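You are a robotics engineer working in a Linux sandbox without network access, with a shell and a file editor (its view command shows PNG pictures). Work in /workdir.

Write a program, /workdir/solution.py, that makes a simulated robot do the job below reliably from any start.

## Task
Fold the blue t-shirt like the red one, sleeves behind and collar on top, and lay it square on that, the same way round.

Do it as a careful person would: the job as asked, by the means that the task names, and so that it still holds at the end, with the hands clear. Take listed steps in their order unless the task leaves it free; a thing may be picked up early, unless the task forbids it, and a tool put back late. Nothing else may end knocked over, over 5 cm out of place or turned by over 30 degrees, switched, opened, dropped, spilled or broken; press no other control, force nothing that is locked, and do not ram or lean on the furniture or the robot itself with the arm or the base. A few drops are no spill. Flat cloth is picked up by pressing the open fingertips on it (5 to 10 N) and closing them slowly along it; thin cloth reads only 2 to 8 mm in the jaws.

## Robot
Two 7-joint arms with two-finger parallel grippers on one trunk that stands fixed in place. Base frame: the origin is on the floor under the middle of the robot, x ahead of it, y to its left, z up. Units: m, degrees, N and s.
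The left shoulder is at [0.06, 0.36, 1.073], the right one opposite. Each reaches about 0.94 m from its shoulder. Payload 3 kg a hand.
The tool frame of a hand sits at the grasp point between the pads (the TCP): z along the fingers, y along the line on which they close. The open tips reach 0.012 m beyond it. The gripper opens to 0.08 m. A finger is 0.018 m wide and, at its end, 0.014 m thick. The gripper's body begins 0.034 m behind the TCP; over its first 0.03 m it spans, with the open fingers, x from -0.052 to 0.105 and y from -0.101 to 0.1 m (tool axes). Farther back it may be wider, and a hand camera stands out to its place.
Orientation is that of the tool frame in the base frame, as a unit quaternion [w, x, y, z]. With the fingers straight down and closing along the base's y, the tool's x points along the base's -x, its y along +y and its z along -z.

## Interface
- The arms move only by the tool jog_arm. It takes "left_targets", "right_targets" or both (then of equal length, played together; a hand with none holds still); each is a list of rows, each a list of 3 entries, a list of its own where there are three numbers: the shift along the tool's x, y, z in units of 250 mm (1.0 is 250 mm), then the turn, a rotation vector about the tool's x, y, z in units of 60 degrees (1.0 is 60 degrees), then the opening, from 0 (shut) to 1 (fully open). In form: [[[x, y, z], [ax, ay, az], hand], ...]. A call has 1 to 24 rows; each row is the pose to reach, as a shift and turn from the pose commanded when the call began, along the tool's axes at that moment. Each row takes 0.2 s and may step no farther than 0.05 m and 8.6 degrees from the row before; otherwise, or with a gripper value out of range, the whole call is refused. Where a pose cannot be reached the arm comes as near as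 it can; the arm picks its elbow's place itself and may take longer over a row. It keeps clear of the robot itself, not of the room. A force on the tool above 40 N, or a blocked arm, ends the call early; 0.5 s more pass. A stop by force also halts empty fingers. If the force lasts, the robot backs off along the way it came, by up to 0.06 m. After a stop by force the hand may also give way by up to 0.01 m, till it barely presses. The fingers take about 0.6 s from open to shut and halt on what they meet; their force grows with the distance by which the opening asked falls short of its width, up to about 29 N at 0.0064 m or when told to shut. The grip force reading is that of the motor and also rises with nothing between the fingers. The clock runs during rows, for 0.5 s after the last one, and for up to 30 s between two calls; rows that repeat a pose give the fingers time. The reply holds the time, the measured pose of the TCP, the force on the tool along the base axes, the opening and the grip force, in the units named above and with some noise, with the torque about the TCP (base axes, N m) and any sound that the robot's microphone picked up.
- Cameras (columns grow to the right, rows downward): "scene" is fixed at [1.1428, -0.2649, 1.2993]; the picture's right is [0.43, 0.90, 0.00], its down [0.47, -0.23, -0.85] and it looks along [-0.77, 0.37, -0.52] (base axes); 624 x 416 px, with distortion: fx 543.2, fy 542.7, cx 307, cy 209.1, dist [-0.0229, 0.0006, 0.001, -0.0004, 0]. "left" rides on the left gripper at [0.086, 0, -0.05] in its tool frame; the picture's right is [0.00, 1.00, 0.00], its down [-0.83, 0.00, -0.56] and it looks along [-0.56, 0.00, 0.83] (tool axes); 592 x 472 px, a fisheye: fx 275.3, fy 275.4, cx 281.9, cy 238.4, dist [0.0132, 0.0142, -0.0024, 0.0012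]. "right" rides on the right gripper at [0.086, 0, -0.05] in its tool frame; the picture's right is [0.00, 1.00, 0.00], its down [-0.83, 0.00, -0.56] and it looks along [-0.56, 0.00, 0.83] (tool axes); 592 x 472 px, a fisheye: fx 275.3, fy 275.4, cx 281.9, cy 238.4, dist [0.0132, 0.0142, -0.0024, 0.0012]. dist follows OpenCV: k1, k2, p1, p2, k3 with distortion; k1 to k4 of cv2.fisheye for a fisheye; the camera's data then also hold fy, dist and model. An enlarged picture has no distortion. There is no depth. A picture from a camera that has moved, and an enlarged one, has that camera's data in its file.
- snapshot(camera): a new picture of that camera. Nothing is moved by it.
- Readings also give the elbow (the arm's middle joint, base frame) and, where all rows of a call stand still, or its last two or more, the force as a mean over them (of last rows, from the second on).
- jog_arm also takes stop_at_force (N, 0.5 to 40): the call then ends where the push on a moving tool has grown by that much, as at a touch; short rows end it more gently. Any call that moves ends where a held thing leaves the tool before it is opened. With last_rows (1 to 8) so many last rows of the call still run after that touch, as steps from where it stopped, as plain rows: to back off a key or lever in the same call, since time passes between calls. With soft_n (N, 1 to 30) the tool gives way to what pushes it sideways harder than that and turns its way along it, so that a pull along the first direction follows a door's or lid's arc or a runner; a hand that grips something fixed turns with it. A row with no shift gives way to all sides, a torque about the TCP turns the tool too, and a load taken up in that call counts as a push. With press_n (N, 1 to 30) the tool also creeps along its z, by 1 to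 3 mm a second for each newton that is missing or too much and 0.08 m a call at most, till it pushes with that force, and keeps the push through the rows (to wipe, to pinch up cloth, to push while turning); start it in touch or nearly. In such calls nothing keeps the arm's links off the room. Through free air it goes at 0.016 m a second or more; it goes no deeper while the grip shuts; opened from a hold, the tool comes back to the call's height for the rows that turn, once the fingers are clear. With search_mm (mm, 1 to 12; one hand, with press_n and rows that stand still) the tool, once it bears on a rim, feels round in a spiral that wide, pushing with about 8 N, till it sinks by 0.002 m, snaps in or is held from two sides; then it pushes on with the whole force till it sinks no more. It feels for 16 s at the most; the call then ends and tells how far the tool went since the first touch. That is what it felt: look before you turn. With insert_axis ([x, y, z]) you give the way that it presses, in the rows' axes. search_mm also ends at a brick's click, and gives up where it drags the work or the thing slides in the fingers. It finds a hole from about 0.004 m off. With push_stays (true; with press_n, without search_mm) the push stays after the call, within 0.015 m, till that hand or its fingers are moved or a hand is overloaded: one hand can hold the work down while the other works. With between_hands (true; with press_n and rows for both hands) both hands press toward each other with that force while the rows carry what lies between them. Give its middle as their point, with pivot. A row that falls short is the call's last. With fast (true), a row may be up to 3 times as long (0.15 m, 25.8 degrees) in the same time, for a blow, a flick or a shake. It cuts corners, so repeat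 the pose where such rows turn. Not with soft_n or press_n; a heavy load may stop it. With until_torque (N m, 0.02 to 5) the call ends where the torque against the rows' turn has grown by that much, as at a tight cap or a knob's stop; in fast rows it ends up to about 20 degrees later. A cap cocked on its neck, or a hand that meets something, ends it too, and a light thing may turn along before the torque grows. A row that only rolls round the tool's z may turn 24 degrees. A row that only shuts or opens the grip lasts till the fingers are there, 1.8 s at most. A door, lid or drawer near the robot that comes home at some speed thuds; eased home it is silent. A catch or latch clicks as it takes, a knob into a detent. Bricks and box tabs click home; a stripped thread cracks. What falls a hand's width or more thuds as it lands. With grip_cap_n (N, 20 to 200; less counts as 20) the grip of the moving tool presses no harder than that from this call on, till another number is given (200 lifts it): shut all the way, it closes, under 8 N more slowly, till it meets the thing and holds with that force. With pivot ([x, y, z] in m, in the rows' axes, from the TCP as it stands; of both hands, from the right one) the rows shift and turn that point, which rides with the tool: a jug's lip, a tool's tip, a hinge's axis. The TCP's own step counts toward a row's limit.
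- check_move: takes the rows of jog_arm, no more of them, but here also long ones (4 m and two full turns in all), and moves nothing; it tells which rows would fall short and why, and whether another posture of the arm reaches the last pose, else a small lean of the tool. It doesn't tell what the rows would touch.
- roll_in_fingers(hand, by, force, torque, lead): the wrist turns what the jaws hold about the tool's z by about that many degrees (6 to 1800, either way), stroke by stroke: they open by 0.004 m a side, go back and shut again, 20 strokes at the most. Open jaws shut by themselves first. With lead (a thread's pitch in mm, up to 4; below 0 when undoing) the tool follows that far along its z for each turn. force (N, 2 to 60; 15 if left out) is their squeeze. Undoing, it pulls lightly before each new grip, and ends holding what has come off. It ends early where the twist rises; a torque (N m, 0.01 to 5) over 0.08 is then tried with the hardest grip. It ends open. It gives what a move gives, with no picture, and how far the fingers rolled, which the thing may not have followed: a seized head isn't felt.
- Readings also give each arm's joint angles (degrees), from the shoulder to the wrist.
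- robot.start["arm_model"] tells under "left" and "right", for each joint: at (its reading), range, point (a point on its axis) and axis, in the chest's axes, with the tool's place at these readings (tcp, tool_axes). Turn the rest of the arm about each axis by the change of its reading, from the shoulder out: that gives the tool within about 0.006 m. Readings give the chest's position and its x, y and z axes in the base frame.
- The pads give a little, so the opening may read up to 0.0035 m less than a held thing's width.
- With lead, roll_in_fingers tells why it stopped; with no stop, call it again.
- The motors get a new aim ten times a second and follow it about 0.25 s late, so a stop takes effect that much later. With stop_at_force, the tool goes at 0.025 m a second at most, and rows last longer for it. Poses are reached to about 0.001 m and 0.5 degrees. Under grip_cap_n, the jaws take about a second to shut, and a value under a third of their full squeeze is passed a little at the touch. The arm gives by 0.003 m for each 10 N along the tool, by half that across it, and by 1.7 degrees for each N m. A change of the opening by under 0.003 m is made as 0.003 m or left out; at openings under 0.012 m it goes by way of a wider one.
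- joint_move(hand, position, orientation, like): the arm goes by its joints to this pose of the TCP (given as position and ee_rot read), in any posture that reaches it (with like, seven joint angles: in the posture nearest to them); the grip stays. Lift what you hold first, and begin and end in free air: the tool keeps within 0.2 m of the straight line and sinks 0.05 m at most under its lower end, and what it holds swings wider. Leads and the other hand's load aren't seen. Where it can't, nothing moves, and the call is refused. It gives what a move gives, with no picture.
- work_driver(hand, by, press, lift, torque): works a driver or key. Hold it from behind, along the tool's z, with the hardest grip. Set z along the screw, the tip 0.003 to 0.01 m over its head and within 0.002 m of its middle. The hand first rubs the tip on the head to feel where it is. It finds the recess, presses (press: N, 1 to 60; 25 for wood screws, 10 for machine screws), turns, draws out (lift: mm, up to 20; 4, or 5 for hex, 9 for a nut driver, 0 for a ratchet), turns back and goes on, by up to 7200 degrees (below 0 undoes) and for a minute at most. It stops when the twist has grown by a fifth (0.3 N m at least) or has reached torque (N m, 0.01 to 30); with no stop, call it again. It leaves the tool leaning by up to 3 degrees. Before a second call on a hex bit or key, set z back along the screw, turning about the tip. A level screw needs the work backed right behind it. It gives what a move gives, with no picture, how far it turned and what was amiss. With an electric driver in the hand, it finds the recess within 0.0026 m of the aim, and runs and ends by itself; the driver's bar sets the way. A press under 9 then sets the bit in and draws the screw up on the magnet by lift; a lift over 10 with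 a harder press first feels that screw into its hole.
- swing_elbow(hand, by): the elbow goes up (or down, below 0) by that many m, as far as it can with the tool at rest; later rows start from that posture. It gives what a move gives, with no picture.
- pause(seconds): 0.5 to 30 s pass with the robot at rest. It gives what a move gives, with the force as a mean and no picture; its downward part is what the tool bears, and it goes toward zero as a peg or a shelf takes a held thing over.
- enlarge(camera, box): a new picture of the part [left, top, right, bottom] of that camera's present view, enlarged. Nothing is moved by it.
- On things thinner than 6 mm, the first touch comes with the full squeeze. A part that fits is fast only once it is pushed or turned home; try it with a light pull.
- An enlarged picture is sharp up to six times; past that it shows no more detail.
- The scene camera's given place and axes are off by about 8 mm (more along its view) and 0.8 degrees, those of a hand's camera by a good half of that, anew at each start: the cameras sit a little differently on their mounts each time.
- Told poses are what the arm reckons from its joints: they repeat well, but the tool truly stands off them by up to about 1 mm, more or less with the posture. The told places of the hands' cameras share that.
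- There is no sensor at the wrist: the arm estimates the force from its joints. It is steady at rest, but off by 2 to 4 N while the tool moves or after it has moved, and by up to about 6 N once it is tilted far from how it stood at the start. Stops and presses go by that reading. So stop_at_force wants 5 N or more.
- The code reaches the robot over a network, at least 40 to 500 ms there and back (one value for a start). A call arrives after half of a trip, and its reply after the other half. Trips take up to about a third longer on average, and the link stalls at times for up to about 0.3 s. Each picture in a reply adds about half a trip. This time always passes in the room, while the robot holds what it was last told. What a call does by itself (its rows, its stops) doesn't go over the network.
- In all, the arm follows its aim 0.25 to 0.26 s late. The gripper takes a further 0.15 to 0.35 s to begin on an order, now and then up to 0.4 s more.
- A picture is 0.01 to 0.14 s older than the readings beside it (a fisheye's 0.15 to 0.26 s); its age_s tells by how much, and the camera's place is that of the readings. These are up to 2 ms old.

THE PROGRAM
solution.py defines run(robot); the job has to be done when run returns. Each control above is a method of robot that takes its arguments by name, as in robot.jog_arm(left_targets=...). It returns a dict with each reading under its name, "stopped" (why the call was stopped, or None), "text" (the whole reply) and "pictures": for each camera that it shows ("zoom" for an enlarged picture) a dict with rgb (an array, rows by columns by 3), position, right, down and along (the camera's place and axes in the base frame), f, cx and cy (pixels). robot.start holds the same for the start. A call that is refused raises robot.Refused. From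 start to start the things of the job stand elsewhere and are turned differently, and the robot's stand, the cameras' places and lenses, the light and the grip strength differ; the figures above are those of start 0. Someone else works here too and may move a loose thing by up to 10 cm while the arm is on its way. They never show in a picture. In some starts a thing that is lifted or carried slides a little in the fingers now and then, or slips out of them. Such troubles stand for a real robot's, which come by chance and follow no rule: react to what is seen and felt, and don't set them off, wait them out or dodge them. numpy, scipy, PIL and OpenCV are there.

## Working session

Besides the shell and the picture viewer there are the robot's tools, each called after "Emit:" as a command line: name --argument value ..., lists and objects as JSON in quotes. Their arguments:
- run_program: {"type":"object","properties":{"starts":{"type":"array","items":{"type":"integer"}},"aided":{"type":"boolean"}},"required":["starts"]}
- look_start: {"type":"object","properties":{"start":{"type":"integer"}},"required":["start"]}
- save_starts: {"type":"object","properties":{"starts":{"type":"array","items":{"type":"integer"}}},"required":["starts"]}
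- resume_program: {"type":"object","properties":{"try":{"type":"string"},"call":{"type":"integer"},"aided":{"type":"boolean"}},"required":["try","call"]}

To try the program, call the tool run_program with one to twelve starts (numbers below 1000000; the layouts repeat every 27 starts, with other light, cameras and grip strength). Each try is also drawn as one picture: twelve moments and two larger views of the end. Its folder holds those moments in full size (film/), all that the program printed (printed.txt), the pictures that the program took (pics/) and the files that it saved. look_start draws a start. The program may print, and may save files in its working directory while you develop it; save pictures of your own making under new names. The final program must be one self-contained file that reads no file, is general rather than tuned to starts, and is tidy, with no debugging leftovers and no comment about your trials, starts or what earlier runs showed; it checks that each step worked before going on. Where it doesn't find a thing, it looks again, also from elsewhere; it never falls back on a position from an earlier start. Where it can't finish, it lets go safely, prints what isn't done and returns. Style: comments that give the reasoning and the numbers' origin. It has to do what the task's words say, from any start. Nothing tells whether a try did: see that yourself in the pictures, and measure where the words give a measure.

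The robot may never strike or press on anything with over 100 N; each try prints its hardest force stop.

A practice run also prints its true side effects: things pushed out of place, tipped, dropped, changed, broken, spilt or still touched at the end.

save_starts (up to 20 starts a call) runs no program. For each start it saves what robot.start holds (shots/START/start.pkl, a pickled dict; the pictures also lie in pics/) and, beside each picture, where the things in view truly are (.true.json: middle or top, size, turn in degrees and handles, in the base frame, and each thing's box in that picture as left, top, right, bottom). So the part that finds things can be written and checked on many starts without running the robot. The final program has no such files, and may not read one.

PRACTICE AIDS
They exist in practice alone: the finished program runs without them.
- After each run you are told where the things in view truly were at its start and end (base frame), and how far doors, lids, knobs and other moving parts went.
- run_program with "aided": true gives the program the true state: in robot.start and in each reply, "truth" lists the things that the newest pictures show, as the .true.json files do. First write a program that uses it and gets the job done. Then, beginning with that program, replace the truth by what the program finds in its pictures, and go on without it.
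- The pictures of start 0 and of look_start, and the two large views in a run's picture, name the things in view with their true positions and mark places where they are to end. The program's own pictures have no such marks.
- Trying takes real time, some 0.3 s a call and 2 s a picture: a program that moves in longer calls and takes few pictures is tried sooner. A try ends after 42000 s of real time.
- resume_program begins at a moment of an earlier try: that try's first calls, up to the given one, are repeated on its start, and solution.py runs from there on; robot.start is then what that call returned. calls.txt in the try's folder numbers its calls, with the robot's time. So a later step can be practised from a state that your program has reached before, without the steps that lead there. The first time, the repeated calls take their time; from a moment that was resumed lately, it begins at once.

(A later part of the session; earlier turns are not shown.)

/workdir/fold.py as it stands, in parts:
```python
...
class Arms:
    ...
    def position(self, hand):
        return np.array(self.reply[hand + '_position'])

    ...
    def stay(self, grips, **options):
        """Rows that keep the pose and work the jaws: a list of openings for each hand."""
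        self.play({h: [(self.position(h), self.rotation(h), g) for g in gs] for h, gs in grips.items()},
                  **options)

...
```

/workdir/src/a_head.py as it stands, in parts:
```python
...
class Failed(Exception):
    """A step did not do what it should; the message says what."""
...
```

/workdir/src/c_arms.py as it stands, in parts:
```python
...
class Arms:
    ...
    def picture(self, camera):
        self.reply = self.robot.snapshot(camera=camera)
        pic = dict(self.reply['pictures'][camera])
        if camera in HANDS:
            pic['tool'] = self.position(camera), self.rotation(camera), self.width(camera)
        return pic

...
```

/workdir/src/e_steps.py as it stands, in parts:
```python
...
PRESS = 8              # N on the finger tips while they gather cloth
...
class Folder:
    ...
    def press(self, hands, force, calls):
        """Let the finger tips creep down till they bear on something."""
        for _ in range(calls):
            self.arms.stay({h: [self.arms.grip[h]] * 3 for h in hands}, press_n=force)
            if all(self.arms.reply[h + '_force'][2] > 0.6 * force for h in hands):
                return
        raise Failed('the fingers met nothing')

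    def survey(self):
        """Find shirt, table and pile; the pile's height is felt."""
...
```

```bash
cd /workdir && cat src/e_steps.py; cat wrap.py; cat solution.py; cat dev.py
```

```text
# ---------------------------------------------------------------- the job

HELD = 0.001           # empty jaws read 0, a single layer about 0.002
PRESS = 8              # N on the finger tips while they gather cloth


def shifted(station, offset=0.0, grip=None):
    return {h: q._replace(p=q.p + offset, grip=q.grip if grip is None else grip) for h, q in station.items()}


class Folder:
    def __init__(self, robot):
        self.arms = Arms(robot)
        self.level = None          # the table's height as far as it is known
        self.planner = None
        self.survey_pics = None
        self.places = None         # where to spread and where to halve
        self.shirt = None          # where the shirt was last seen or put
        self.lay = None            # (frame, front up?) of its last lay, to tell its sleeves apart
        self.tries = 0

    # ------------------------------------------------------------ free moves and looks

    def rest(self, hand):
        """A place beside the work, near the hand's own shoulder."""
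        return Pose(at(SHOULDER[hand][:2] + 0.37 * unit(35 * SIGN[hand]), self.level + 0.36), 0, 0, 0, 1.0)

    def travel(self, goal):
        """Empty hands go to their poses by way of a height that clears all that lies on the table."""
        arms, clear = self.arms, self.level + 0.17
        for attempt in range(3):
            rise, near = {}, {}
            for h, q in goal.items():
                now = arms.pose(h)
                rise[h] = now._replace(p=at(now.p, max(now.p[2], clear)))
                # Two hands finish turning while they are still well apart.
                apart = 0.05 * at(unit(bearing(q.p - goal[OTHER[h]].p)), 0) if len(goal) == 2 else 0
                low = q.p[2] < clear
                near[h] = q._replace(p=at(q.p, max(q.p[2], clear)) + low * apart)
            try:
                return arms.move([rise, near, goal], step=0.08, turn=18)
            except Failed:
                if attempt == 2:
                    raise
                self.part_arms()

    def part_arms(self):
        """Take both arms back to their sides, elbows up."""
        for hand in sorted(HANDS, key=lambda h: -self.arms.position(h)[2]):
            now = self.arms.pose(hand)
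            self.arms.move([{hand: now._replace(p=at(now.p, max(now.p[2], self.level + 0.17)))},
                            {hand: self.rest(hand)}], step=0.08, turn=18, slack=np.inf)
            self.arms.reply = self.arms.robot.swing_elbow(hand=hand, by=0.1)

    def viewpoint(self, hand, xy, height):
        """Cost and pose for a hand's camera to be over a spot, or as nearly as the arm allows."""
        ways = []
        now, inward = self.arms.pose(hand), SHOULDER[hand][:2] - xy
        for yaw in bearing(-inward) + np.arange(0, 360, 45):
            for back in np.arange(0, 0.3, 0.03):
                # Leaning back by 18 degrees, the camera sees as far before the fingers as behind itself.
                eye = at(xy + back * unit(bearing(inward)), self.level + height)
                lean = np.clip(-18 + np.degrees(np.arctan2((xy - eye[:2]) @ unit(yaw), height)), -35, 15)
                rot = orient(yaw, lean)
                p = eye - rot @ CAMERA
                cost = strain(hand, p, yaw, arm_shape(hand, p, rot[:, 2])[0] + 0.01) + back / 0.1
                ways.append((cost + abs(wrap(yaw - now.yaw)) / 300 + abs(wrap(yaw - bearing(-inward))) / 300,
                             Pose(p, yaw, lean, 0, 1.0)))
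        return min(ways, key=lambda way: way[0])

    def look(self, xy, height=0.42):
        """A picture from above a spot, by the hand that gets there best; the other stands aside."""
        views = {h: self.viewpoint(h, xy, height) for h in HANDS}
        hand = min(HANDS, key=lambda h: views[h][0] + np.linalg.norm(xy - SHOULDER[h][:2]))
        self.travel({hand: views[hand][1], OTHER[hand]: self.rest(OTHER[hand])})
        return self.arms.picture(hand)

    def search(self, colour, name, near=None):
        """Find a thing by its colour: from where the hands are, then from higher up on either side."""
        arms = self.arms
        heights = np.arange(0.6, 0.92, 0.01) if self.level is None else self.level + np.arange(-0.03, 0.09, 0.01)
        for side in (None, 0.0, -0.3, 0.3):
            if side is not None:
                high = {h: Pose(np.array([0.45, side + 0.22 * SIGN[h], 1.25]), 0, -15, 0, 1.0) for h in HANDS}
                arms.move([high], step=0.08, turn=18, slack=np.inf)
            place = locate([arms.picture(c) for c in ('scene',) + HANDS], colour, heights, near)
            if place is not None:
                return place
        raise Failed(f'the {name} shirt was not found')

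    def press(self, hands, force, calls):
        """Let the finger tips creep down till they bear on something."""
        for _ in range(calls):
            self.arms.stay({h: [self.arms.grip[h]] * 3 for h in hands}, press_n=force)
            if all(self.arms.reply[h + '_force'][2] > 0.6 * force for h in hands):
                return
        raise Failed('the fingers met nothing')

    def survey(self):
        """Find shirt, table and pile; the pile's height is felt."""
        arms = self.arms
        heap = self.search(is_blue, 'blue')
        self.level, self.shirt = heap[2] - 0.012, heap[:2]     # a heap's outline is about so high
        red = self.search(is_red, 'red', heap)
        middle, apart = (heap[:2] + red[:2]) / 2, 0.2 * unit(wrap(2 * bearing(red - heap), 180) / 2)
        self.travel({h: self.viewpoint(h, middle + SIGN[h] * apart, 0.52)[1] for h in HANDS})
        self.survey_pics = [arms.picture(h) for h in HANDS]
        pile = find_pile(self.look(red[:2], 0.36), red, red[2] + 0.015)

        spot = pile.frame.origin
        hand = min(HANDS, key=lambda h: np.linalg.norm(spot - SHOULDER[h][:2]))
        over = Pose(at(spot, pile.top + TIP + 0.035), bearing(spot - SHOULDER[hand][:2]), 0, 0, 0.5)
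        self.travel({hand: over, OTHER[hand]: self.rest(OTHER[hand])})
        self.press([hand], 7, 10)
        pile = pile._replace(top=arms.position(hand)[2] - TIP)
        self.planner = Planner(self.table_at(self.level, [heap[:2], spot]), pile)
        self.things = [heap[:2], spot]

    def table_at(self, z, things):
        table = find_table(self.survey_pics, z, things)
        return table._replace(half=table.half - 0.006)         # its rim shows too

    def look_at_pile(self):
        pile = self.planner.pile
        try:
            pile = find_pile(self.look(pile.frame.origin, 0.36), pile.frame.origin, pile.top)
        except Failed:
            red = self.search(is_red, 'red', pile.frame.origin)
            pile = find_pile(self.look(red[:2], 0.36), red, pile.top)
        self.planner.pile = pile

    # ------------------------------------------------------------ taking and leaving cloth

    def take(self, station, opening, outline, radius, least=None, creep=0.007):
        """Pinch up lying cloth with one hand or both; 'least' gives the widths of a good hold."""
        arms, hands = self.arms, list(station)
        least = least or {h: HELD for h in hands}
        hover = shifted(station, 0.08 * UP, opening)
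        self.travel(hover if len(hands) == 2 else {**hover, OTHER[hands[0]]: self.rest(OTHER[hands[0]])})
        if not all(lies_as_before(arms.picture(h), outline, self.level + LAYER, station[h].p[:2], radius)
                   for h in hands):
            raise Moved('the shirt has been moved')
        for attempt in range(3):
            arms.move([shifted({h: station[h] for h in hands}, creep * UP, opening)], step=0.03, slack=0.008)
            self.press(hands, PRESS + attempt, 8)
            arms.stay({h: [opening / 2, 0] for h in hands}, press_n=PRESS + attempt)
            hands = [h for h in hands if arms.width(h) < (least[h] if attempt < 2 else HELD)]
            if not hands:
                return
            arms.stay({h: [opening] for h in hands})
            arms.move([shifted({h: station[h] for h in hands}, 0.025 * UP, opening)])
        raise Failed('the fingers got no cloth')

    def check_hold(self, hands=HANDS):
        for hand in hands:
            if self.arms.width(hand) < HELD:
                raise Failed(f'the {hand} hand has lost the shirt')

    def release(self, opening):
        """Open, draw the fingers straight back out of the cloth, and rise."""
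        arms = self.arms
        arms.stay({h: [opening] for h in HANDS})
        out = {h: arms.pose(h)._replace(p=arms.position(h) - 0.05 * arms.rotation(h)[:, 2]) for h in HANDS}
        up = {h: q._replace(p=q.p + at(0.02 * unit(bearing(q.p - out[OTHER[h]].p)), 0.07)) for h, q in out.items()}
        arms.move([out, up], slack=np.inf)

    def carry_and_lay(self, stations):
        """Take the line that the hands hold up and over to a stroke's first station."""
        arms = self.arms
        ends, goal = (np.array([s[h].p[:2] for h in HANDS]) for s in ({h: arms.pose(h) for h in HANDS}, stations[0]))
        height = stations[0]['left'].p[2]
        lift = self.planner.pair(ends, self.level + 0.12)[1]
        arms.move([lift, *self.planner.carry(ends, goal, height + 0.01), stations[0]], ease=True)
        self.check_hold()

    def put_down(self):
        """After a mishap: set down whatever is held on a free part of the table, and clear the hands."""
        arms = self.arms
        holding = [h for h in HANDS if arms.grip[h] == 0 and arms.width(h) >= HELD]
        if holding and self.places:
            spot = self.places[1].world((0.1, 0))
            middle = np.mean([arms.position(h) for h in holding], 0)
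            now = {h: arms.pose(h) for h in holding}
            if middle[2] > self.level + 0.1:
                low = {h: q._replace(p=at(spot + (q.p - middle)[:2] / 2 * (len(now) - 1), self.level + 0.08),
                                     lean=0, roll=0) for h, q in now.items()}
                high = {h: q._replace(p=at(q.p, max(now[h].p[2], self.level + 0.4))) for h, q in low.items()}
                arms.move([high, low], slack=np.inf)
                self.shirt, self.lay = spot, None
        arms.stay({h: [max(arms.grip[h], 0.5)] for h in HANDS})
        self.part_arms()

    # ------------------------------------------------------------ 1. spreading

    def find_shirt(self):
        """The outline of the shirt, however it lies."""
        for attempt in range(3):
            view = TopView(self.look(self.shirt, 0.36 if self.tries == 1 else 0.48),
                           Frame(self.shirt, 0), self.level + LAYER, 0.4)
            if view.area(is_blue(view.rgb)) < 0.01:
                self.shirt = self.search(is_blue, 'blue')[:2]
                continue
            outline = shirt_shape(view)[1]
            seen_from, self.shirt = self.shirt, outline.mean(0)
            if np.linalg.norm(self.shirt - seen_from) < 0.05 or attempt == 2:
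                return outline
        raise Failed('the blue shirt was not found')

    def take_cuff(self):
        """Pinch the corner that is most like a sleeve's tip; returns the hand that has it."""
        outline = self.find_shirt()
        ways = []
        for misfit, tip, inward in find_corners(outline):
            spot = tip + 0.018 * unit(inward)
            floor = self.planner.pile.top if self.planner.pile.outside(spot) < 0 else self.level
            for hand in HANDS:
                # The shirt comes to lie front up if each hand has the sleeve of its own side.
                if self.lay:
                    wrong = (SIGN[hand] * self.lay[0].local(tip)[1] > 0) != self.lay[1]
                else:
                    wrong = hand == 'right'
                for turn in (0, 20, -20, 40, -40, 180):
                    cost, poses, _ = self.planner.postures(hand, at(spot, floor + TIP + LAYER), inward + turn, 0, 0, True)
                    if cost[0] < FEASIBLE and self.planner.table.outside(spot, 0.08) < -0.01:
                        ways.append((misfit + cost[0] + 2 * wrong + abs(turn) / 90, hand, poses[0]))
        if not ways:
            raise Failed('no corner of the shirt is in reach')
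        _, hand, pose = min(ways, key=lambda way: way[0])
        self.take({hand: pose}, 0.6, outline, 0.05, creep=0.01 if self.places else 0.025)
        if not self.places:                   # this first pinch tells the table's true height
            self.level = self.arms.position(hand)[2] - TIP - LAYER
        return hand

    def hang(self, holder, yaw):
        """Hold the shirt up, its lowest corner 0.18 over the table; returns the point that it hangs from."""
        arms = self.arms
        now = arms.pose(holder)
        hook = Pose(np.array([0.49, 0.1 * SIGN[holder], self.level + 0.69]), yaw, 0, 0, 0.0)
        straight_up = now._replace(p=at(now.p, max(now.p[2], self.level + 0.3)), yaw=now.yaw + wrap(yaw - now.yaw) / 3)
        arms.move([{holder: straight_up}, {holder: hook}], ease=True)
        self.check_hold([holder])
        return arms.position(holder)

    def side_pose(self, tip, heading, distance):
        """A level hand, its camera below, that points at a tip from some distance."""
        return Pose(tip - at(distance * unit(heading), 0), heading, 88, 0, 1.0)

    def look_at_tips(self, taker, hook):
        pics = []
        for heading in (78, 115):             # 37 degrees apart: depth to about 0.01
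            pose = self.side_pose(hook - 0.41 * UP, -SIGN[taker] * heading, 0.34)
            self.arms.move([{taker: pose}], step=0.07, turn=16, slack=0.06)
            pics.append(self.arms.picture(taker))
        return hanging_tips(pics, hook)

    def take_other_cuff(self, holder, hook):
        """Find the other sleeve's tip on the hanging shirt and take it in the air."""
        arms, taker, s = self.arms, OTHER[holder], SIGN[holder]
        turns = [45, -90, 135]                # to bring a hidden sleeve into view
        for attempt in range(6):
            tips = self.look_at_tips(taker, hook)
            # The far corner of the hem hangs lowest, 0.5 below the hand; the sleeve's tip about 0.03 higher.
            cuffs = [t for t in tips[1:] if -0.04 < np.linalg.norm(t - hook) - SPAN < 0.025]
            print('tips below the hand:', [(t - hook).round(3).tolist() for t in tips])
            if cuffs:
                tip, outward = cuffs[0], s * bearing(cuffs[0] - tips[0])
                turn = wrap(-45 - outward) if abs(wrap(-45 - outward)) > 50 and attempt < 4 else 0
            elif turns:
                turn = turns.pop(0)
            elif tips:                        # no sleeve to be had: any far corner opens the shirt out
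                tip, outward, turn = tips[0], -65, 0
            else:
                break
            if turn:
                now = arms.pose(holder)
                easy = easy_yaw(holder, now.p)
                yaw = easy + np.clip(wrap(now.yaw + s * turn - easy), 10 - WRIST_RANGE, WRIST_RANGE - 10)
                arms.move([{holder: now._replace(yaw=yaw)}], ease=True)
                arms.pause(2)
                continue
            # Coming from the sleeve's side, the fingers meet it before the hem.
            heading = s * np.clip(outward + 160, 85, 125)
            before, on = (self.side_pose(tip + 0.018 * UP, heading, d) for d in (0.12, -0.005))
            arms.move([{taker: before}])
            arms.move([{taker: on}], step=0.03, slack=0.01)
            arms.stay({taker: [0]})
            if arms.width(taker) >= HELD:
                return
            arms.stay({taker: [1]})
            arms.move([{taker: before}])
        raise Failed('the second sleeve was not caught')

    def plan_places(self):
        self.planner = Planner(self.table_at(self.level, self.things), self.planner.pile)
        (_, spread), (_, halve) = self.planner.place_to_spread(), self.planner.place_to_halve()
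        self.places = spread, halve

    def spread(self):
        """From a heap to the shirt lying front up. Returns where its middle should be."""
        arms = self.arms
        self.tries += 1
        holder = self.take_cuff()
        hook = self.hang(holder, -75 * SIGN[holder])
        if self.places:
            arms.pause(2)                     # for the swinging to die down
        else:
            self.plan_places()
        self.take_other_cuff(holder, hook)

        # The shirt's weight keeps it taut between the hands, so their distance is the span to keep.
        start = {h: arms.pose(h) for h in HANDS}
        line = start['left'].p - start['right'].p
        span = np.linalg.norm(line) - 0.012
        frame = self.places[0]
        stations = self.planner.spreading(frame, span)[1]
        goal, swing = stations[0], []
        for f in (0.25, 0.5, 0.75):           # the line swings level about its middle
            middle = sum((1 - f) * start[h].p + f * goal[h].p for h in HANDS) / 2
            half = (1 - f) * line + f * (goal['left'].p - goal['right'].p)
            half *= (span - 0.015) / 2 / np.linalg.norm(half)
            swing.append({h: Pose(middle + SIGN[h] * half, a.yaw + f * wrap(b.yaw - a.yaw),
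                                  a.lean + f * (b.lean - a.lean), a.roll + f * (b.roll - a.roll), 0.0)
                          for h, a, b in ((h, start[h], goal[h]) for h in HANDS)})
        arms.move(swing + [goal], ease=True)
        self.check_hold()
        arms.move(stations[1:], slack=0.03)
        self.check_hold()
        self.release(0.5)
        self.shirt, self.lay = frame.world((-0.1, 0)), (frame, True)
        return frame.moved(-0.1)

    # ------------------------------------------------------------ 2. halving

    def halve(self, guess):
        """From the spread shirt to the doubled one. Returns where its middle should be."""
        planner = self.planner
        try:
            frame, outline = measure_spread(self.look(guess.origin), guess, planner.table)
        except FaceDown:
            self.lay = guess, False
            raise
        cost, station = planner.pinching(frame.world([(0, HALF_HOLD), (0, -HALF_HOLD)]))
        if cost > FEASIBLE:
            raise Failed('the middle of the spread shirt is out of reach')
        self.take(station, 0.5, outline, 0.2)
        frame = self.places[1]
        stations = planner.halving(frame)[1]
        self.carry_and_lay(stations)
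        self.arms.pause(1)
        self.arms.move(stations[1:], step=0.03)
        self.release(0.3)
        self.shirt, self.lay = frame.world((0.11, 0)), (frame, True)
        return frame.moved(0.11)

    # ------------------------------------------------------------ 3. stacking

    def stack(self, guess):
        """From the doubled shirt to the parcel on the pile."""
        arms, planner = self.arms, self.planner
        self.look_at_pile()
        frame, length, outline = measure_halved(self.look(guess.origin), guess, planner.table)
        _, side, order, ends = planner.side_hold(frame, planner.stacking_costs())
        cost, station = planner.pinching(ends, 2)
        if cost > FEASIBLE:
            raise Failed('the side of the doubled shirt is out of reach')
        # Both halves have to be in the jaws: together they read 0.0045 and more.
        self.take(station, 0.65, outline, 0.2, least={h: 0.0042 for h in HANDS})
        self.carry_and_lay(planner.stacking(side, order, length)[1])
        planner.pile = track_pile([arms.picture(h) for h in HANDS], planner.pile)
        stations = planner.stacking(side, order, length)[1]
        arms.move(stations[:4], step=0.03)
        arms.move(stations[4:], step=0.03)
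        self.release(0.35)
        self.shirt, self.lay = planner.pile.frame.origin, None
        if measure_parcel(self.look(self.shirt), planner.pile) > 1:
            raise Failed('the parcel is not neat')


def run(robot):
    folder = Folder(robot)
    try:
        folder.survey()
    except Failed as trouble:
        print(f'Not done, the shirt is untouched: {trouble}.')
        return
    steps = [lambda _: folder.spread(), folder.halve, folder.stack]
    stage, place = 0, None
    for mishap in range(1):
        try:
            while stage < len(steps):
                place = steps[stage](place)
                stage += 1
            print('The blue shirt lies folded on the red one.')
            return
        except Failed as trouble:
            print(f'{trouble}; trying again')
            stage = stage if isinstance(trouble, Moved) else 0
            folder.put_down()
"""dev wrapper: logs calls and truth"""
import sys, os, time, traceback, pickle, glob, types, numpy as np
class Spy:
    def __init__(s, robot): s._r=robot; s.start=robot.start; s.Refused=robot.Refused; s.t0=time.time(); s.n=0; s.log=[]
    def __getattr__(s,name):
        f=getattr(s._r,name)
        def call(**kw):
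            r=f(**kw); s.n+=1
            st=[x.name for x in traceback.extract_stack()[:-1] if x.filename=='fold'][1:]
            st='>'.join(x for x in st if x[0]!='<' and x not in('play',))
            if name=='snapshot':
                t=[t for t in r.get('truth',[]) if 'blue' in t['name']]
                fn=sorted(glob.glob('pics/*.png'))[-1]
                print(f'   {s.n} {fn} {st}',*( [t[0]['own_corners'],t[0]['neck'],t[0]['lies_open'],t[0]['top_z']] if t else []))
                s.log.append((fn,st,{k:v for k,v in r.items() if k!='pictures'}))
                pickle.dump(s.log,open('snaps.pkl','wb'))
            else:
                n=len(kw.get('left_targets') or kw.get('right_targets') or [])
                extra=[l for l in r['text'].split('\n') if ':' not in l or 'short' in l]
                print(f"{s.n} [{time.time()-s.t0:.0f}] t={r['t']} {st} n{n}{'F' if kw.get('fast') else ''}",*[f"{h[0]}{np.round(r[h+'_position'],3).tolist()} F{r[h+'_force'][2]} w{r[h+'_width']} e{np.round(r[h+'_elbow'],2).tolist()}" for h in ('left','right')],('!! '+str(r['stopped'])) if r['stopped'] else '',*['!! '+e for e in extra if e.strip()])
            return r
        return call
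def main(robot, source, hook=None):
    sys.stdout=open('log.txt','w',buffering=1)
    open('fold_used.py','w').write(source)
    F=types.ModuleType('fold'); sys.modules['fold']=F
    try:
        exec(compile(source,'fold','exec'),F.__dict__)
        k=int(os.getcwd().split('start')[-1].split('_')[0]); init=F.Folder.__init__
        def keep(self,r): init(self,r); F.me=self
        F.Folder.__init__=keep
        spy=Spy(robot)
        if not (hook and hook(F,spy,k)): F.run(spy)
    except Exception: print(traceback.format_exc())
    try: pickle.dump({a:b for a,b in F.me.__dict__.items() if a not in('arms','survey_pics')},open('state.pkl','wb'))
    except Exception as e: print(e)
    sys.stdout=sys.__stdout__
import sys
sys.path.insert(0,'/workdir')
import wrap
def hook(F,robot,k):
    f=F.Folder(robot); f.survey(); f.tries=1
    print('table',f.planner.table,'pile',f.planner.pile,'level',f.level)
    o=f.find_shirt(); print([(round(m,1),t.round(3),round(a)) for m,t,a in F.find_corners(o)[:2]])
    f.look_at_pile(); print(f.planner.pile)
    return True
def run(robot): wrap.main(robot,open('/workdir/fold.py').read(),hook)
import glob, json, pickle, numpy as np, cv2, importlib, os
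def build():
    open('/workdir/fold.py','w').write(''.join(open(f).read() for f in sorted(glob.glob('/workdir/src/*.py'))).rstrip()+'\n')
build()
import fold as F
from lib0 import load as load0
import mont
def load(f):
    p=load0(f)
    if p.get('model')=='fisheye':
        # tool pose from the camera pose
        C=np.array([p['right'],p['down'],p['along']]).T; c=np.array([[0,1,0],[-0.829,0,-0.559],[-0.559,0,0.829]]).T
        R=C@c.T; p['tool']=(p['position']-R@[0.086,0,-0.05],R,0.08)
    return p
def pix(view,xy):
    l=(view.frame.local(xy)-view.local[0,0])/view.step; return np.round(l).astype('i4')
def rect(s): return s.frame.world(np.array([[1,1],[1,-1],[-1,-1],[-1,1]])*s.half)
def show(view,polys=(),pts=(),text=''):
    a=view.rgb[...,::-1].copy()
    for p,c in polys: cv2.polylines(a,[pix(view,p)],True,c,1)
    for p,c in pts: cv2.circle(a,tuple(int(x) for x in pix(view,p)),4,c,1)
    a=np.ascontiguousarray(a.transpose(1,0,2)[::-1,::-1])
    cv2.putText(a,text,(3,14),0,0.45,(255,255,255),3); cv2.putText(a,text,(3,14),0,0.45,(0,0,0),1); return a
def truth(k):
    T={}
    for f in glob.glob(f'/workdir/shots/{k%27}/**/*.true.json',recursive=True):
        for t in json.load(open(f))['things']: T[t['name']]=t
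    return T['blue t-shirt'],T['folded red t-shirt']
```

```bash
cd /workdir && python3 - <<'E'
import re
p='src/c_arms.py'; s=open(p).read()
s=s.replace("""        self.reply = self.robot.snapshot(camera=camera)
        pic = dict(self.reply['pictures'][camera])
""","""        pic = dict(self.robot.snapshot(camera=camera)['pictures'][camera])
""")
open(p,'w').write(s)
p='src/e_steps.py'; s=open(p).read()
s=s.replace("""        self.survey_pics = None
""","""        self.survey_pics = self.things = None
""")
open(p,'w').write(s)
E
python3 -c "import dev"
```

```text
(no output)
```

Emit:
run_program --starts '[40,41]' --aided true

```text
start 40: the program ran to its end; ended at 28 s after 26 calls; force stops 0; side effects: none; picture: runs/015_start40/film.png
truly, at the start (base frame, m): blue t-shirt middle [0.683, 0.032, 0.752], its own corners (two of the hem, then the upper outer ends) [[0.669, -0.021, 0.733], [0.681, 0.039, 0.732], [0.752, 0.019, 0.731], [0.566, 0.071, 0.732]], the middle of its top edge [0.685, 0.09, 0.732], 22% lying open; folded red t-shirt middle [0.468, 0.246, 0.761], turned -36.0 degrees; folded white t-shirt middle [0.468, 0.257, 0.74], turned -37.0 degrees
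truly, at the end (base frame, m): blue t-shirt middle [0.683, 0.032, 0.752], its own corners (two of the hem, then the upper outer ends) [[0.669, -0.021, 0.733], [0.681, 0.039, 0.732], [0.752, 0.019, 0.731], [0.566, 0.071, 0.732]], the middle of its top edge [0.685, 0.09, 0.732], 22% lying open; folded red t-shirt middle [0.468, 0.246, 0.761], turned -36.0 degrees; folded white t-shirt middle [0.469, 0.257, 0.74], turned -37.0 degrees

start 41: the program ran to its end; ended at 33 s after 26 calls; force stops 0; side effects: none; picture: runs/015_start41/film.png
truly, at the start (base frame, m): blue t-shirt middle [0.673, -0.081, 0.752], its own corners (two of the hem, then the upper outer ends) [[0.66, -0.135, 0.733], [0.67, -0.074, 0.732], [0.742, -0.093, 0.731], [0.554, -0.047, 0.732]], the middle of its top edge [0.672, -0.023, 0.732], 22% lying open; folded red t-shirt middle [0.442, 0.159, 0.761], turned -20.0 degrees; folded white t-shirt middle [0.446, 0.163, 0.74], turned -22.0 degrees
truly, at the end (base frame, m): blue t-shirt middle [0.673, -0.081, 0.752], its own corners (two of the hem, then the upper outer ends) [[0.66, -0.135, 0.733], [0.67, -0.074, 0.732], [0.742, -0.093, 0.731], [0.554, -0.047, 0.732]], the middle of its top edge [0.672, -0.023, 0.732], 22% lying open; folded red t-shirt middle [0.442, 0.159, 0.761], turned -20.0 degrees; folded white t-shirt middle [0.446, 0.163, 0.74], turned -22.0 degrees
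```

```bash
cd /workdir && cat runs/015_start40/log.txt runs/015_start41/log.txt | cut -c1-260
```

```text
   1 pics/001_scene.png search>picture [[0.669, -0.021, 0.733], [0.681, 0.039, 0.732], [0.752, 0.019, 0.731], [0.566, 0.071, 0.732]] [0.685, 0.09, 0.732] 0.22 0.795
   2 pics/002_left.png search>picture [[0.669, -0.021, 0.733], [0.681, 0.039, 0.732], [0.752, 0.019, 0.731], [0.566, 0.071, 0.732]] [0.685, 0.09, 0.732] 0.22 0.795
   3 pics/003_right.png search>picture [[0.669, -0.021, 0.733], [0.681, 0.039, 0.732], [0.752, 0.019, 0.731], [0.566, 0.071, 0.732]] [0.685, 0.09, 0.732] 0.22 0.795
   4 pics/004_scene.png search>picture [[0.669, -0.021, 0.733], [0.681, 0.039, 0.732], [0.752, 0.019, 0.731], [0.566, 0.071, 0.732]] [0.685, 0.09, 0.732] 0.22 0.795
   5 pics/005_left.png search>picture [[0.669, -0.021, 0.733], [0.681, 0.039, 0.732], [0.752, 0.019, 0.731], [0.566, 0.071, 0.732]] [0.685, 0.09, 0.732] 0.22 0.795
   6 pics/006_right.png search>picture [[0.669, -0.021, 0.733], [0.681, 0.039, 0.732], [0.752, 0.019, 0.731], [0.566, 0.071, 0.732]] [0.685, 0.09, 0.732] 0.22 0.795
7 [7] t=3.3 travel>move n4F l[0.514, 0.268, 1.164] F0.1 w0.0801 e[0.11, 0.35, 1.4] r[0.704, -0.103, 1.164] F-1.1 w0.0801 e[0.28, -0.3, 1.31] 
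   8 pics/008_left.png picture [[0.669, -0.021, 0.733], [0.681, 0.039, 0.732], [0.752, 0.019, 0.731], [0.566, 0.071, 0.732]] [0.685, 0.09, 0.732] 0.22 0.795
   9 pics/009_right.png picture [[0.669, -0.021, 0.733], [0.681, 0.039, 0.732], [0.752, 0.019, 0.731], [0.566, 0.071, 0.732]] [0.685, 0.09, 0.732] 0.22 0.795
10 [10] t=5.9 look>travel>move n8F l[0.553, 0.211, 1.003] F-0.8 w0.0801 e[0.19, 0.33, 1.37] r[0.364, -0.572, 1.074] F-0.2 w0.0801 e[-0.07, -0.38, 1.37] 
   11 pics/011_left.png look>picture [[0.669, -0.021, 0.733], [0.681, 0.039, 0.732], [0.752, 0.019, 0.731], [0.566, 0.071, 0.732]] [0.685, 0.09, 0.732] 0.22 0.795
12 [13] t=8.2 travel>move n4F l[0.465, 0.243, 0.82] F-0.2 w0.04 e[0.2, 0.33, 1.37] r[0.364, -0.574, 1.078] F-0.1 w0.0801 e[-0.07, -0.38, 1.37] 
13 [14] t=9.5 press>stay n3 l[0.465, 0.244, 0.814] F1.3 w0.04 e[0.2, 0.33, 1.36] r[0.364, -0.574, 1.078] F-0.4 w0.0801 e[-0.07, -0.38, 1.37] 
14 [14] t=10.7 press>stay n3 l[0.465, 0.244, 0.81] F0.4 w0.04 e[0.21, 0.32, 1.36] r[0.364, -0.574, 1.078] F-0.3 w0.0801 e[-0.07, -0.38, 1.37] 
15 [15] t=11.9 press>stay n3 l[0.465, 0.244, 0.803] F1.1 w0.04 e[0.21, 0.32, 1.36] r[0.364, -0.574, 1.078] F-0.3 w0.0801 e[-0.07, -0.38, 1.37] 
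16 [16] t=13.1 press>stay n3 l[0.464, 0.244, 0.799] F1.0 w0.04 e[0.22, 0.32, 1.36] r[0.364, -0.574, 1.078] F-0.3 w0.0801 e[-0.07, -0.38, 1.37] 
17 [17] t=14.3 press>stay n3 l[0.464, 0.244, 0.794] F0.8 w0.04 e[0.22, 0.32, 1.35] r[0.364, -0.574, 1.078] F-0.3 w0.0801 e[-0.07, -0.38, 1.37] 
18 [18] t=15.5 press>stay n3 l[0.464, 0.244, 0.789] F1.1 w0.04 e[0.22, 0.32, 1.35] r[0.364, -0.574, 1.078] F-0.2 w0.0801 e[-0.07, -0.38, 1.37] 
19 [18] t=16.7 press>stay n3 l[0.465, 0.244, 0.786] F1.3 w0.04 e[0.23, 0.32, 1.35] r[0.364, -0.574, 1.078] F-0.2 w0.0801 e[-0.07, -0.38, 1.37] 
20 [20] t=17.9 press>stay n3 l[0.464, 0.244, 0.782] F2.7 w0.04 e[0.23, 0.32, 1.35] r[0.364, -0.574, 1.078] F-0.3 w0.0801 e[-0.07, -0.38, 1.37] 
21 [22] t=19.1 press>stay n3 l[0.464, 0.244, 0.781] F0.1 w0.04 e[0.23, 0.32, 1.35] r[0.364, -0.574, 1.078] F-0.2 w0.0801 e[-0.07, -0.38, 1.37] 
22 [24] t=20.3 press>stay n3 l[0.465, 0.244, 0.779] F5.2 w0.04 e[0.23, 0.32, 1.35] r[0.364, -0.574, 1.078] F-0.1 w0.0801 e[-0.07, -0.38, 1.37] 
table Slab(frame=Frame(origin=array([0.65217461, 0.13344837]), angle=np.float64(-45.0)), half=array([0.424 , 0.2815]), top=np.float64(0.7180000000000001)) pile Slab(frame=Frame(origin=array([0.46403698, 0.24336121]), angle=np.float64(54.95738458413351)), half=
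23 [28] t=24.1 look>travel>move n10F l[0.362, 0.571, 1.075] F0.1 w0.0801 e[-0.05, 0.36, 1.38] r[0.698, -0.038, 1.003] F-1.0 w0.0801 e[0.3, -0.27, 1.28] 
   24 pics/027_right.png look>picture [[0.669, -0.021, 0.733], [0.681, 0.039, 0.732], [0.752, 0.019, 0.731], [0.566, 0.071, 0.732]] [0.685, 0.09, 0.732] 0.22 0.795
[(np.float64(1.2), array([0.555, 0.067]), -16), (np.float64(3.4), array([0.728, 0.142]), -92)]
25 [31] t=27.5 look>travel>move n8F l[0.527, 0.228, 1.003] F-0.1 w0.0801 e[0.16, 0.33, 1.38] r[0.365, -0.573, 1.079] F-1.3 w0.0801 e[-0.07, -0.38, 1.37] 
   26 pics/030_left.png look>picture [[0.669, -0.021, 0.733], [0.681, 0.039, 0.732], [0.752, 0.019, 0.731], [0.566, 0.071, 0.732]] [0.685, 0.09, 0.732] 0.22 0.795
Slab(frame=Frame(origin=array([0.46456205, 0.24445433]), angle=np.float64(55.101184471174065)), half=array([0.11278373, 0.0910922 ]), top=np.float64(0.7672))
   1 pics/001_scene.png search>picture [[0.66, -0.135, 0.733], [0.67, -0.074, 0.732], [0.742, -0.093, 0.731], [0.554, -0.047, 0.732]] [0.672, -0.023, 0.732] 0.22 0.795
   2 pics/002_left.png search>picture [[0.66, -0.135, 0.733], [0.67, -0.074, 0.732], [0.742, -0.093, 0.731], [0.554, -0.047, 0.732]] [0.672, -0.023, 0.732] 0.22 0.795
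   3 pics/003_right.png search>picture [[0.66, -0.135, 0.733], [0.67, -0.074, 0.732], [0.742, -0.093, 0.731], [0.554, -0.047, 0.732]] [0.672, -0.023, 0.732] 0.22 0.795
   4 pics/004_scene.png search>picture [[0.66, -0.135, 0.733], [0.67, -0.074, 0.732], [0.742, -0.093, 0.731], [0.554, -0.047, 0.732]] [0.672, -0.023, 0.732] 0.22 0.795
   5 pics/005_left.png search>picture [[0.66, -0.135, 0.733], [0.67, -0.074, 0.732], [0.742, -0.093, 0.731], [0.554, -0.047, 0.732]] [0.672, -0.023, 0.732] 0.22 0.795
   6 pics/006_right.png search>picture [[0.66, -0.135, 0.733], [0.67, -0.074, 0.732], [0.742, -0.093, 0.731], [0.554, -0.047, 0.732]] [0.672, -0.023, 0.732] 0.22 0.795
7 [8] t=5.0 travel>move n4F l[0.488, 0.146, 1.184] F0.5 w0.0801 e[0.12, 0.33, 1.39] r[0.714, -0.188, 1.184] F0.9 w0.0801 e[0.27, -0.33, 1.32] 
   8 pics/008_left.png picture [[0.66, -0.135, 0.733], [0.67, -0.074, 0.732], [0.742, -0.093, 0.731], [0.554, -0.047, 0.732]] [0.672, -0.023, 0.732] 0.22 0.795
   9 pics/009_right.png picture [[0.66, -0.135, 0.733], [0.67, -0.074, 0.732], [0.742, -0.093, 0.731], [0.554, -0.047, 0.732]] [0.672, -0.023, 0.732] 0.22 0.795
10 [13] t=8.9 look>travel>move n7F l[0.518, 0.11, 1.024] F-1.3 w0.0801 e[0.18, 0.3, 1.37] r[0.365, -0.572, 1.096] F-0.2 w0.0801 e[-0.06, -0.36, 1.38] 
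   11 pics/012_left.png look>picture [[0.66, -0.135, 0.733], [0.67, -0.074, 0.732], [0.742, -0.093, 0.731], [0.554, -0.047, 0.732]] [0.672, -0.023, 0.732] 0.22 0.795
12 [15] t=11.7 travel>move n4F l[0.441, 0.155, 0.83] F1.9 w0.0399 e[0.18, 0.3, 1.37] r[0.363, -0.572, 1.097] F-0.4 w0.0801 e[-0.06, -0.36, 1.38] 
13 [16] t=13.1 press>stay n3 l[0.441, 0.155, 0.825] F0.9 w0.0399 e[0.19, 0.3, 1.37] r[0.363, -0.572, 1.097] F0.0 w0.0801 e[-0.06, -0.36, 1.38] 
14 [17] t=14.5 press>stay n3 l[0.441, 0.155, 0.82] F0.6 w0.0399 e[0.19, 0.3, 1.36] r[0.363, -0.572, 1.097] F-0.4 w0.0801 e[-0.06, -0.36, 1.38] 
15 [19] t=15.9 press>stay n3 l[0.441, 0.155, 0.813] F-0.2 w0.0399 e[0.2, 0.3, 1.36] r[0.363, -0.572, 1.097] F-0.2 w0.0801 e[-0.06, -0.36, 1.38] 
16 [19] t=17.3 press>stay n3 l[0.441, 0.155, 0.805] F0.4 w0.0399 e[0.21, 0.3, 1.36] r[0.363, -0.572, 1.097] F-0.5 w0.0801 e[-0.06, -0.36, 1.38] 
17 [20] t=18.7 press>stay n3 l[0.441, 0.155, 0.8] F1.8 w0.0399 e[0.21, 0.29, 1.36] r[0.363, -0.572, 1.097] F-0.4 w0.0801 e[-0.06, -0.36, 1.38] 
18 [21] t=20.1 press>stay n3 l[0.441, 0.155, 0.796] F1.9 w0.0399 e[0.21, 0.29, 1.35] r[0.363, -0.572, 1.097] F-0.4 w0.0801 e[-0.06, -0.36, 1.38] 
19 [22] t=21.5 press>stay n3 l[0.441, 0.155, 0.791] F0.4 w0.0399 e[0.22, 0.29, 1.35] r[0.363, -0.572, 1.097] F-0.4 w0.0801 e[-0.06, -0.36, 1.38] 
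20 [23] t=22.9 press>stay n3 l[0.441, 0.154, 0.784] F-0.1 w0.0399 e[0.22, 0.29, 1.35] r[0.363, -0.572, 1.097] F-0.3 w0.0801 e[-0.06, -0.36, 1.38] 
21 [25] t=24.3 press>stay n3 l[0.441, 0.155, 0.781] F3.0 w0.0399 e[0.23, 0.29, 1.34] r[0.363, -0.572, 1.097] F-0.4 w0.0801 e[-0.06, -0.36, 1.38] 
22 [27] t=25.7 press>stay n3 l[0.441, 0.155, 0.78] F4.4 w0.0399 e[0.23, 0.29, 1.34] r[0.363, -0.572, 1.097] F-0.5 w0.0801 e[-0.06, -0.36, 1.38] 
table Slab(frame=Frame(origin=array([0.64954338, 0.06162207]), angle=np.float64(-45.0)), half=array([0.4165, 0.2765]), top=np.float64(0.7380000000000001)) pile Slab(frame=Frame(origin=array([0.44109686, 0.1566756 ]), angle=np.float64(70.7567956550267)), half=a
23 [31] t=28.9 look>travel>move n10F l[0.363, 0.573, 1.097] F1.5 w0.0801 e[-0.06, 0.36, 1.38] r[0.701, -0.072, 1.029] F1.0 w0.0801 e[0.31, -0.26, 1.25] 
   24 pics/028_right.png look>picture [[0.66, -0.135, 0.733], [0.67, -0.074, 0.732], [0.742, -0.093, 0.731], [0.554, -0.047, 0.732]] [0.672, -0.023, 0.732] 0.22 0.795
[(np.float64(0.9), array([ 0.547, -0.055]), -16), (np.float64(3.2), array([ 0.779, -0.061]), -164)]
25 [34] t=32.2 look>travel>move n8F l[0.5, 0.124, 1.023] F-0.5 w0.0801 e[0.16, 0.31, 1.38] r[0.361, -0.573, 1.097] F-0.6 w0.0801 e[-0.06, -0.36, 1.38] 
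   26 pics/031_left.png look>picture [[0.66, -0.135, 0.733], [0.67, -0.074, 0.732], [0.742, -0.093, 0.731], [0.554, -0.047, 0.732]] [0.672, -0.023, 0.732] 0.22 0.795
Slab(frame=Frame(origin=array([0.44184999, 0.15725772]), angle=np.float64(70.96573157920801)), half=array([0.11526483, 0.09227806]), top=np.float64(0.7678))
```

```bash
cd /workdir && python3 - <<'E'
p='src/e_steps.py'; s=open(p).read()
old=s[s.index("    def press(self, hands, force, calls):"):s.index("    def survey(self):")]
new='''    def press(self, hands, force, gap):
        """Let the finger tips creep down over a gap, about 3 mm a row, till they bear on something."""
        arms = self.arms
        for call in range(9):
            before = {h: arms.position(h)[2] for h in hands}
            arms.stay({h: [arms.grip[h]] * (4 if call else 2 + int(gap / 0.003)) for h in hands}, press_n=force)
            # The force alone may be 4 N off, so they must also have stopped sinking.
            if all(arms.reply[h + '_force'][2] > force / 2 and before[h] - arms.position(h)[2] < 0.003 for h in hands):
                return
        raise Failed('the fingers met nothing')

'''
s=s.replace(old,new)
s=s.replace("self.press([hand], 7, 10)","self.press([hand], 7, 0.035)")
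s=s.replace("self.press(hands, PRESS + attempt, 8)","self.press(hands, PRESS + attempt, creep)")
open(p,'w').write(s)
E
python3 -c "import dev"
```

```text
(no output)
```

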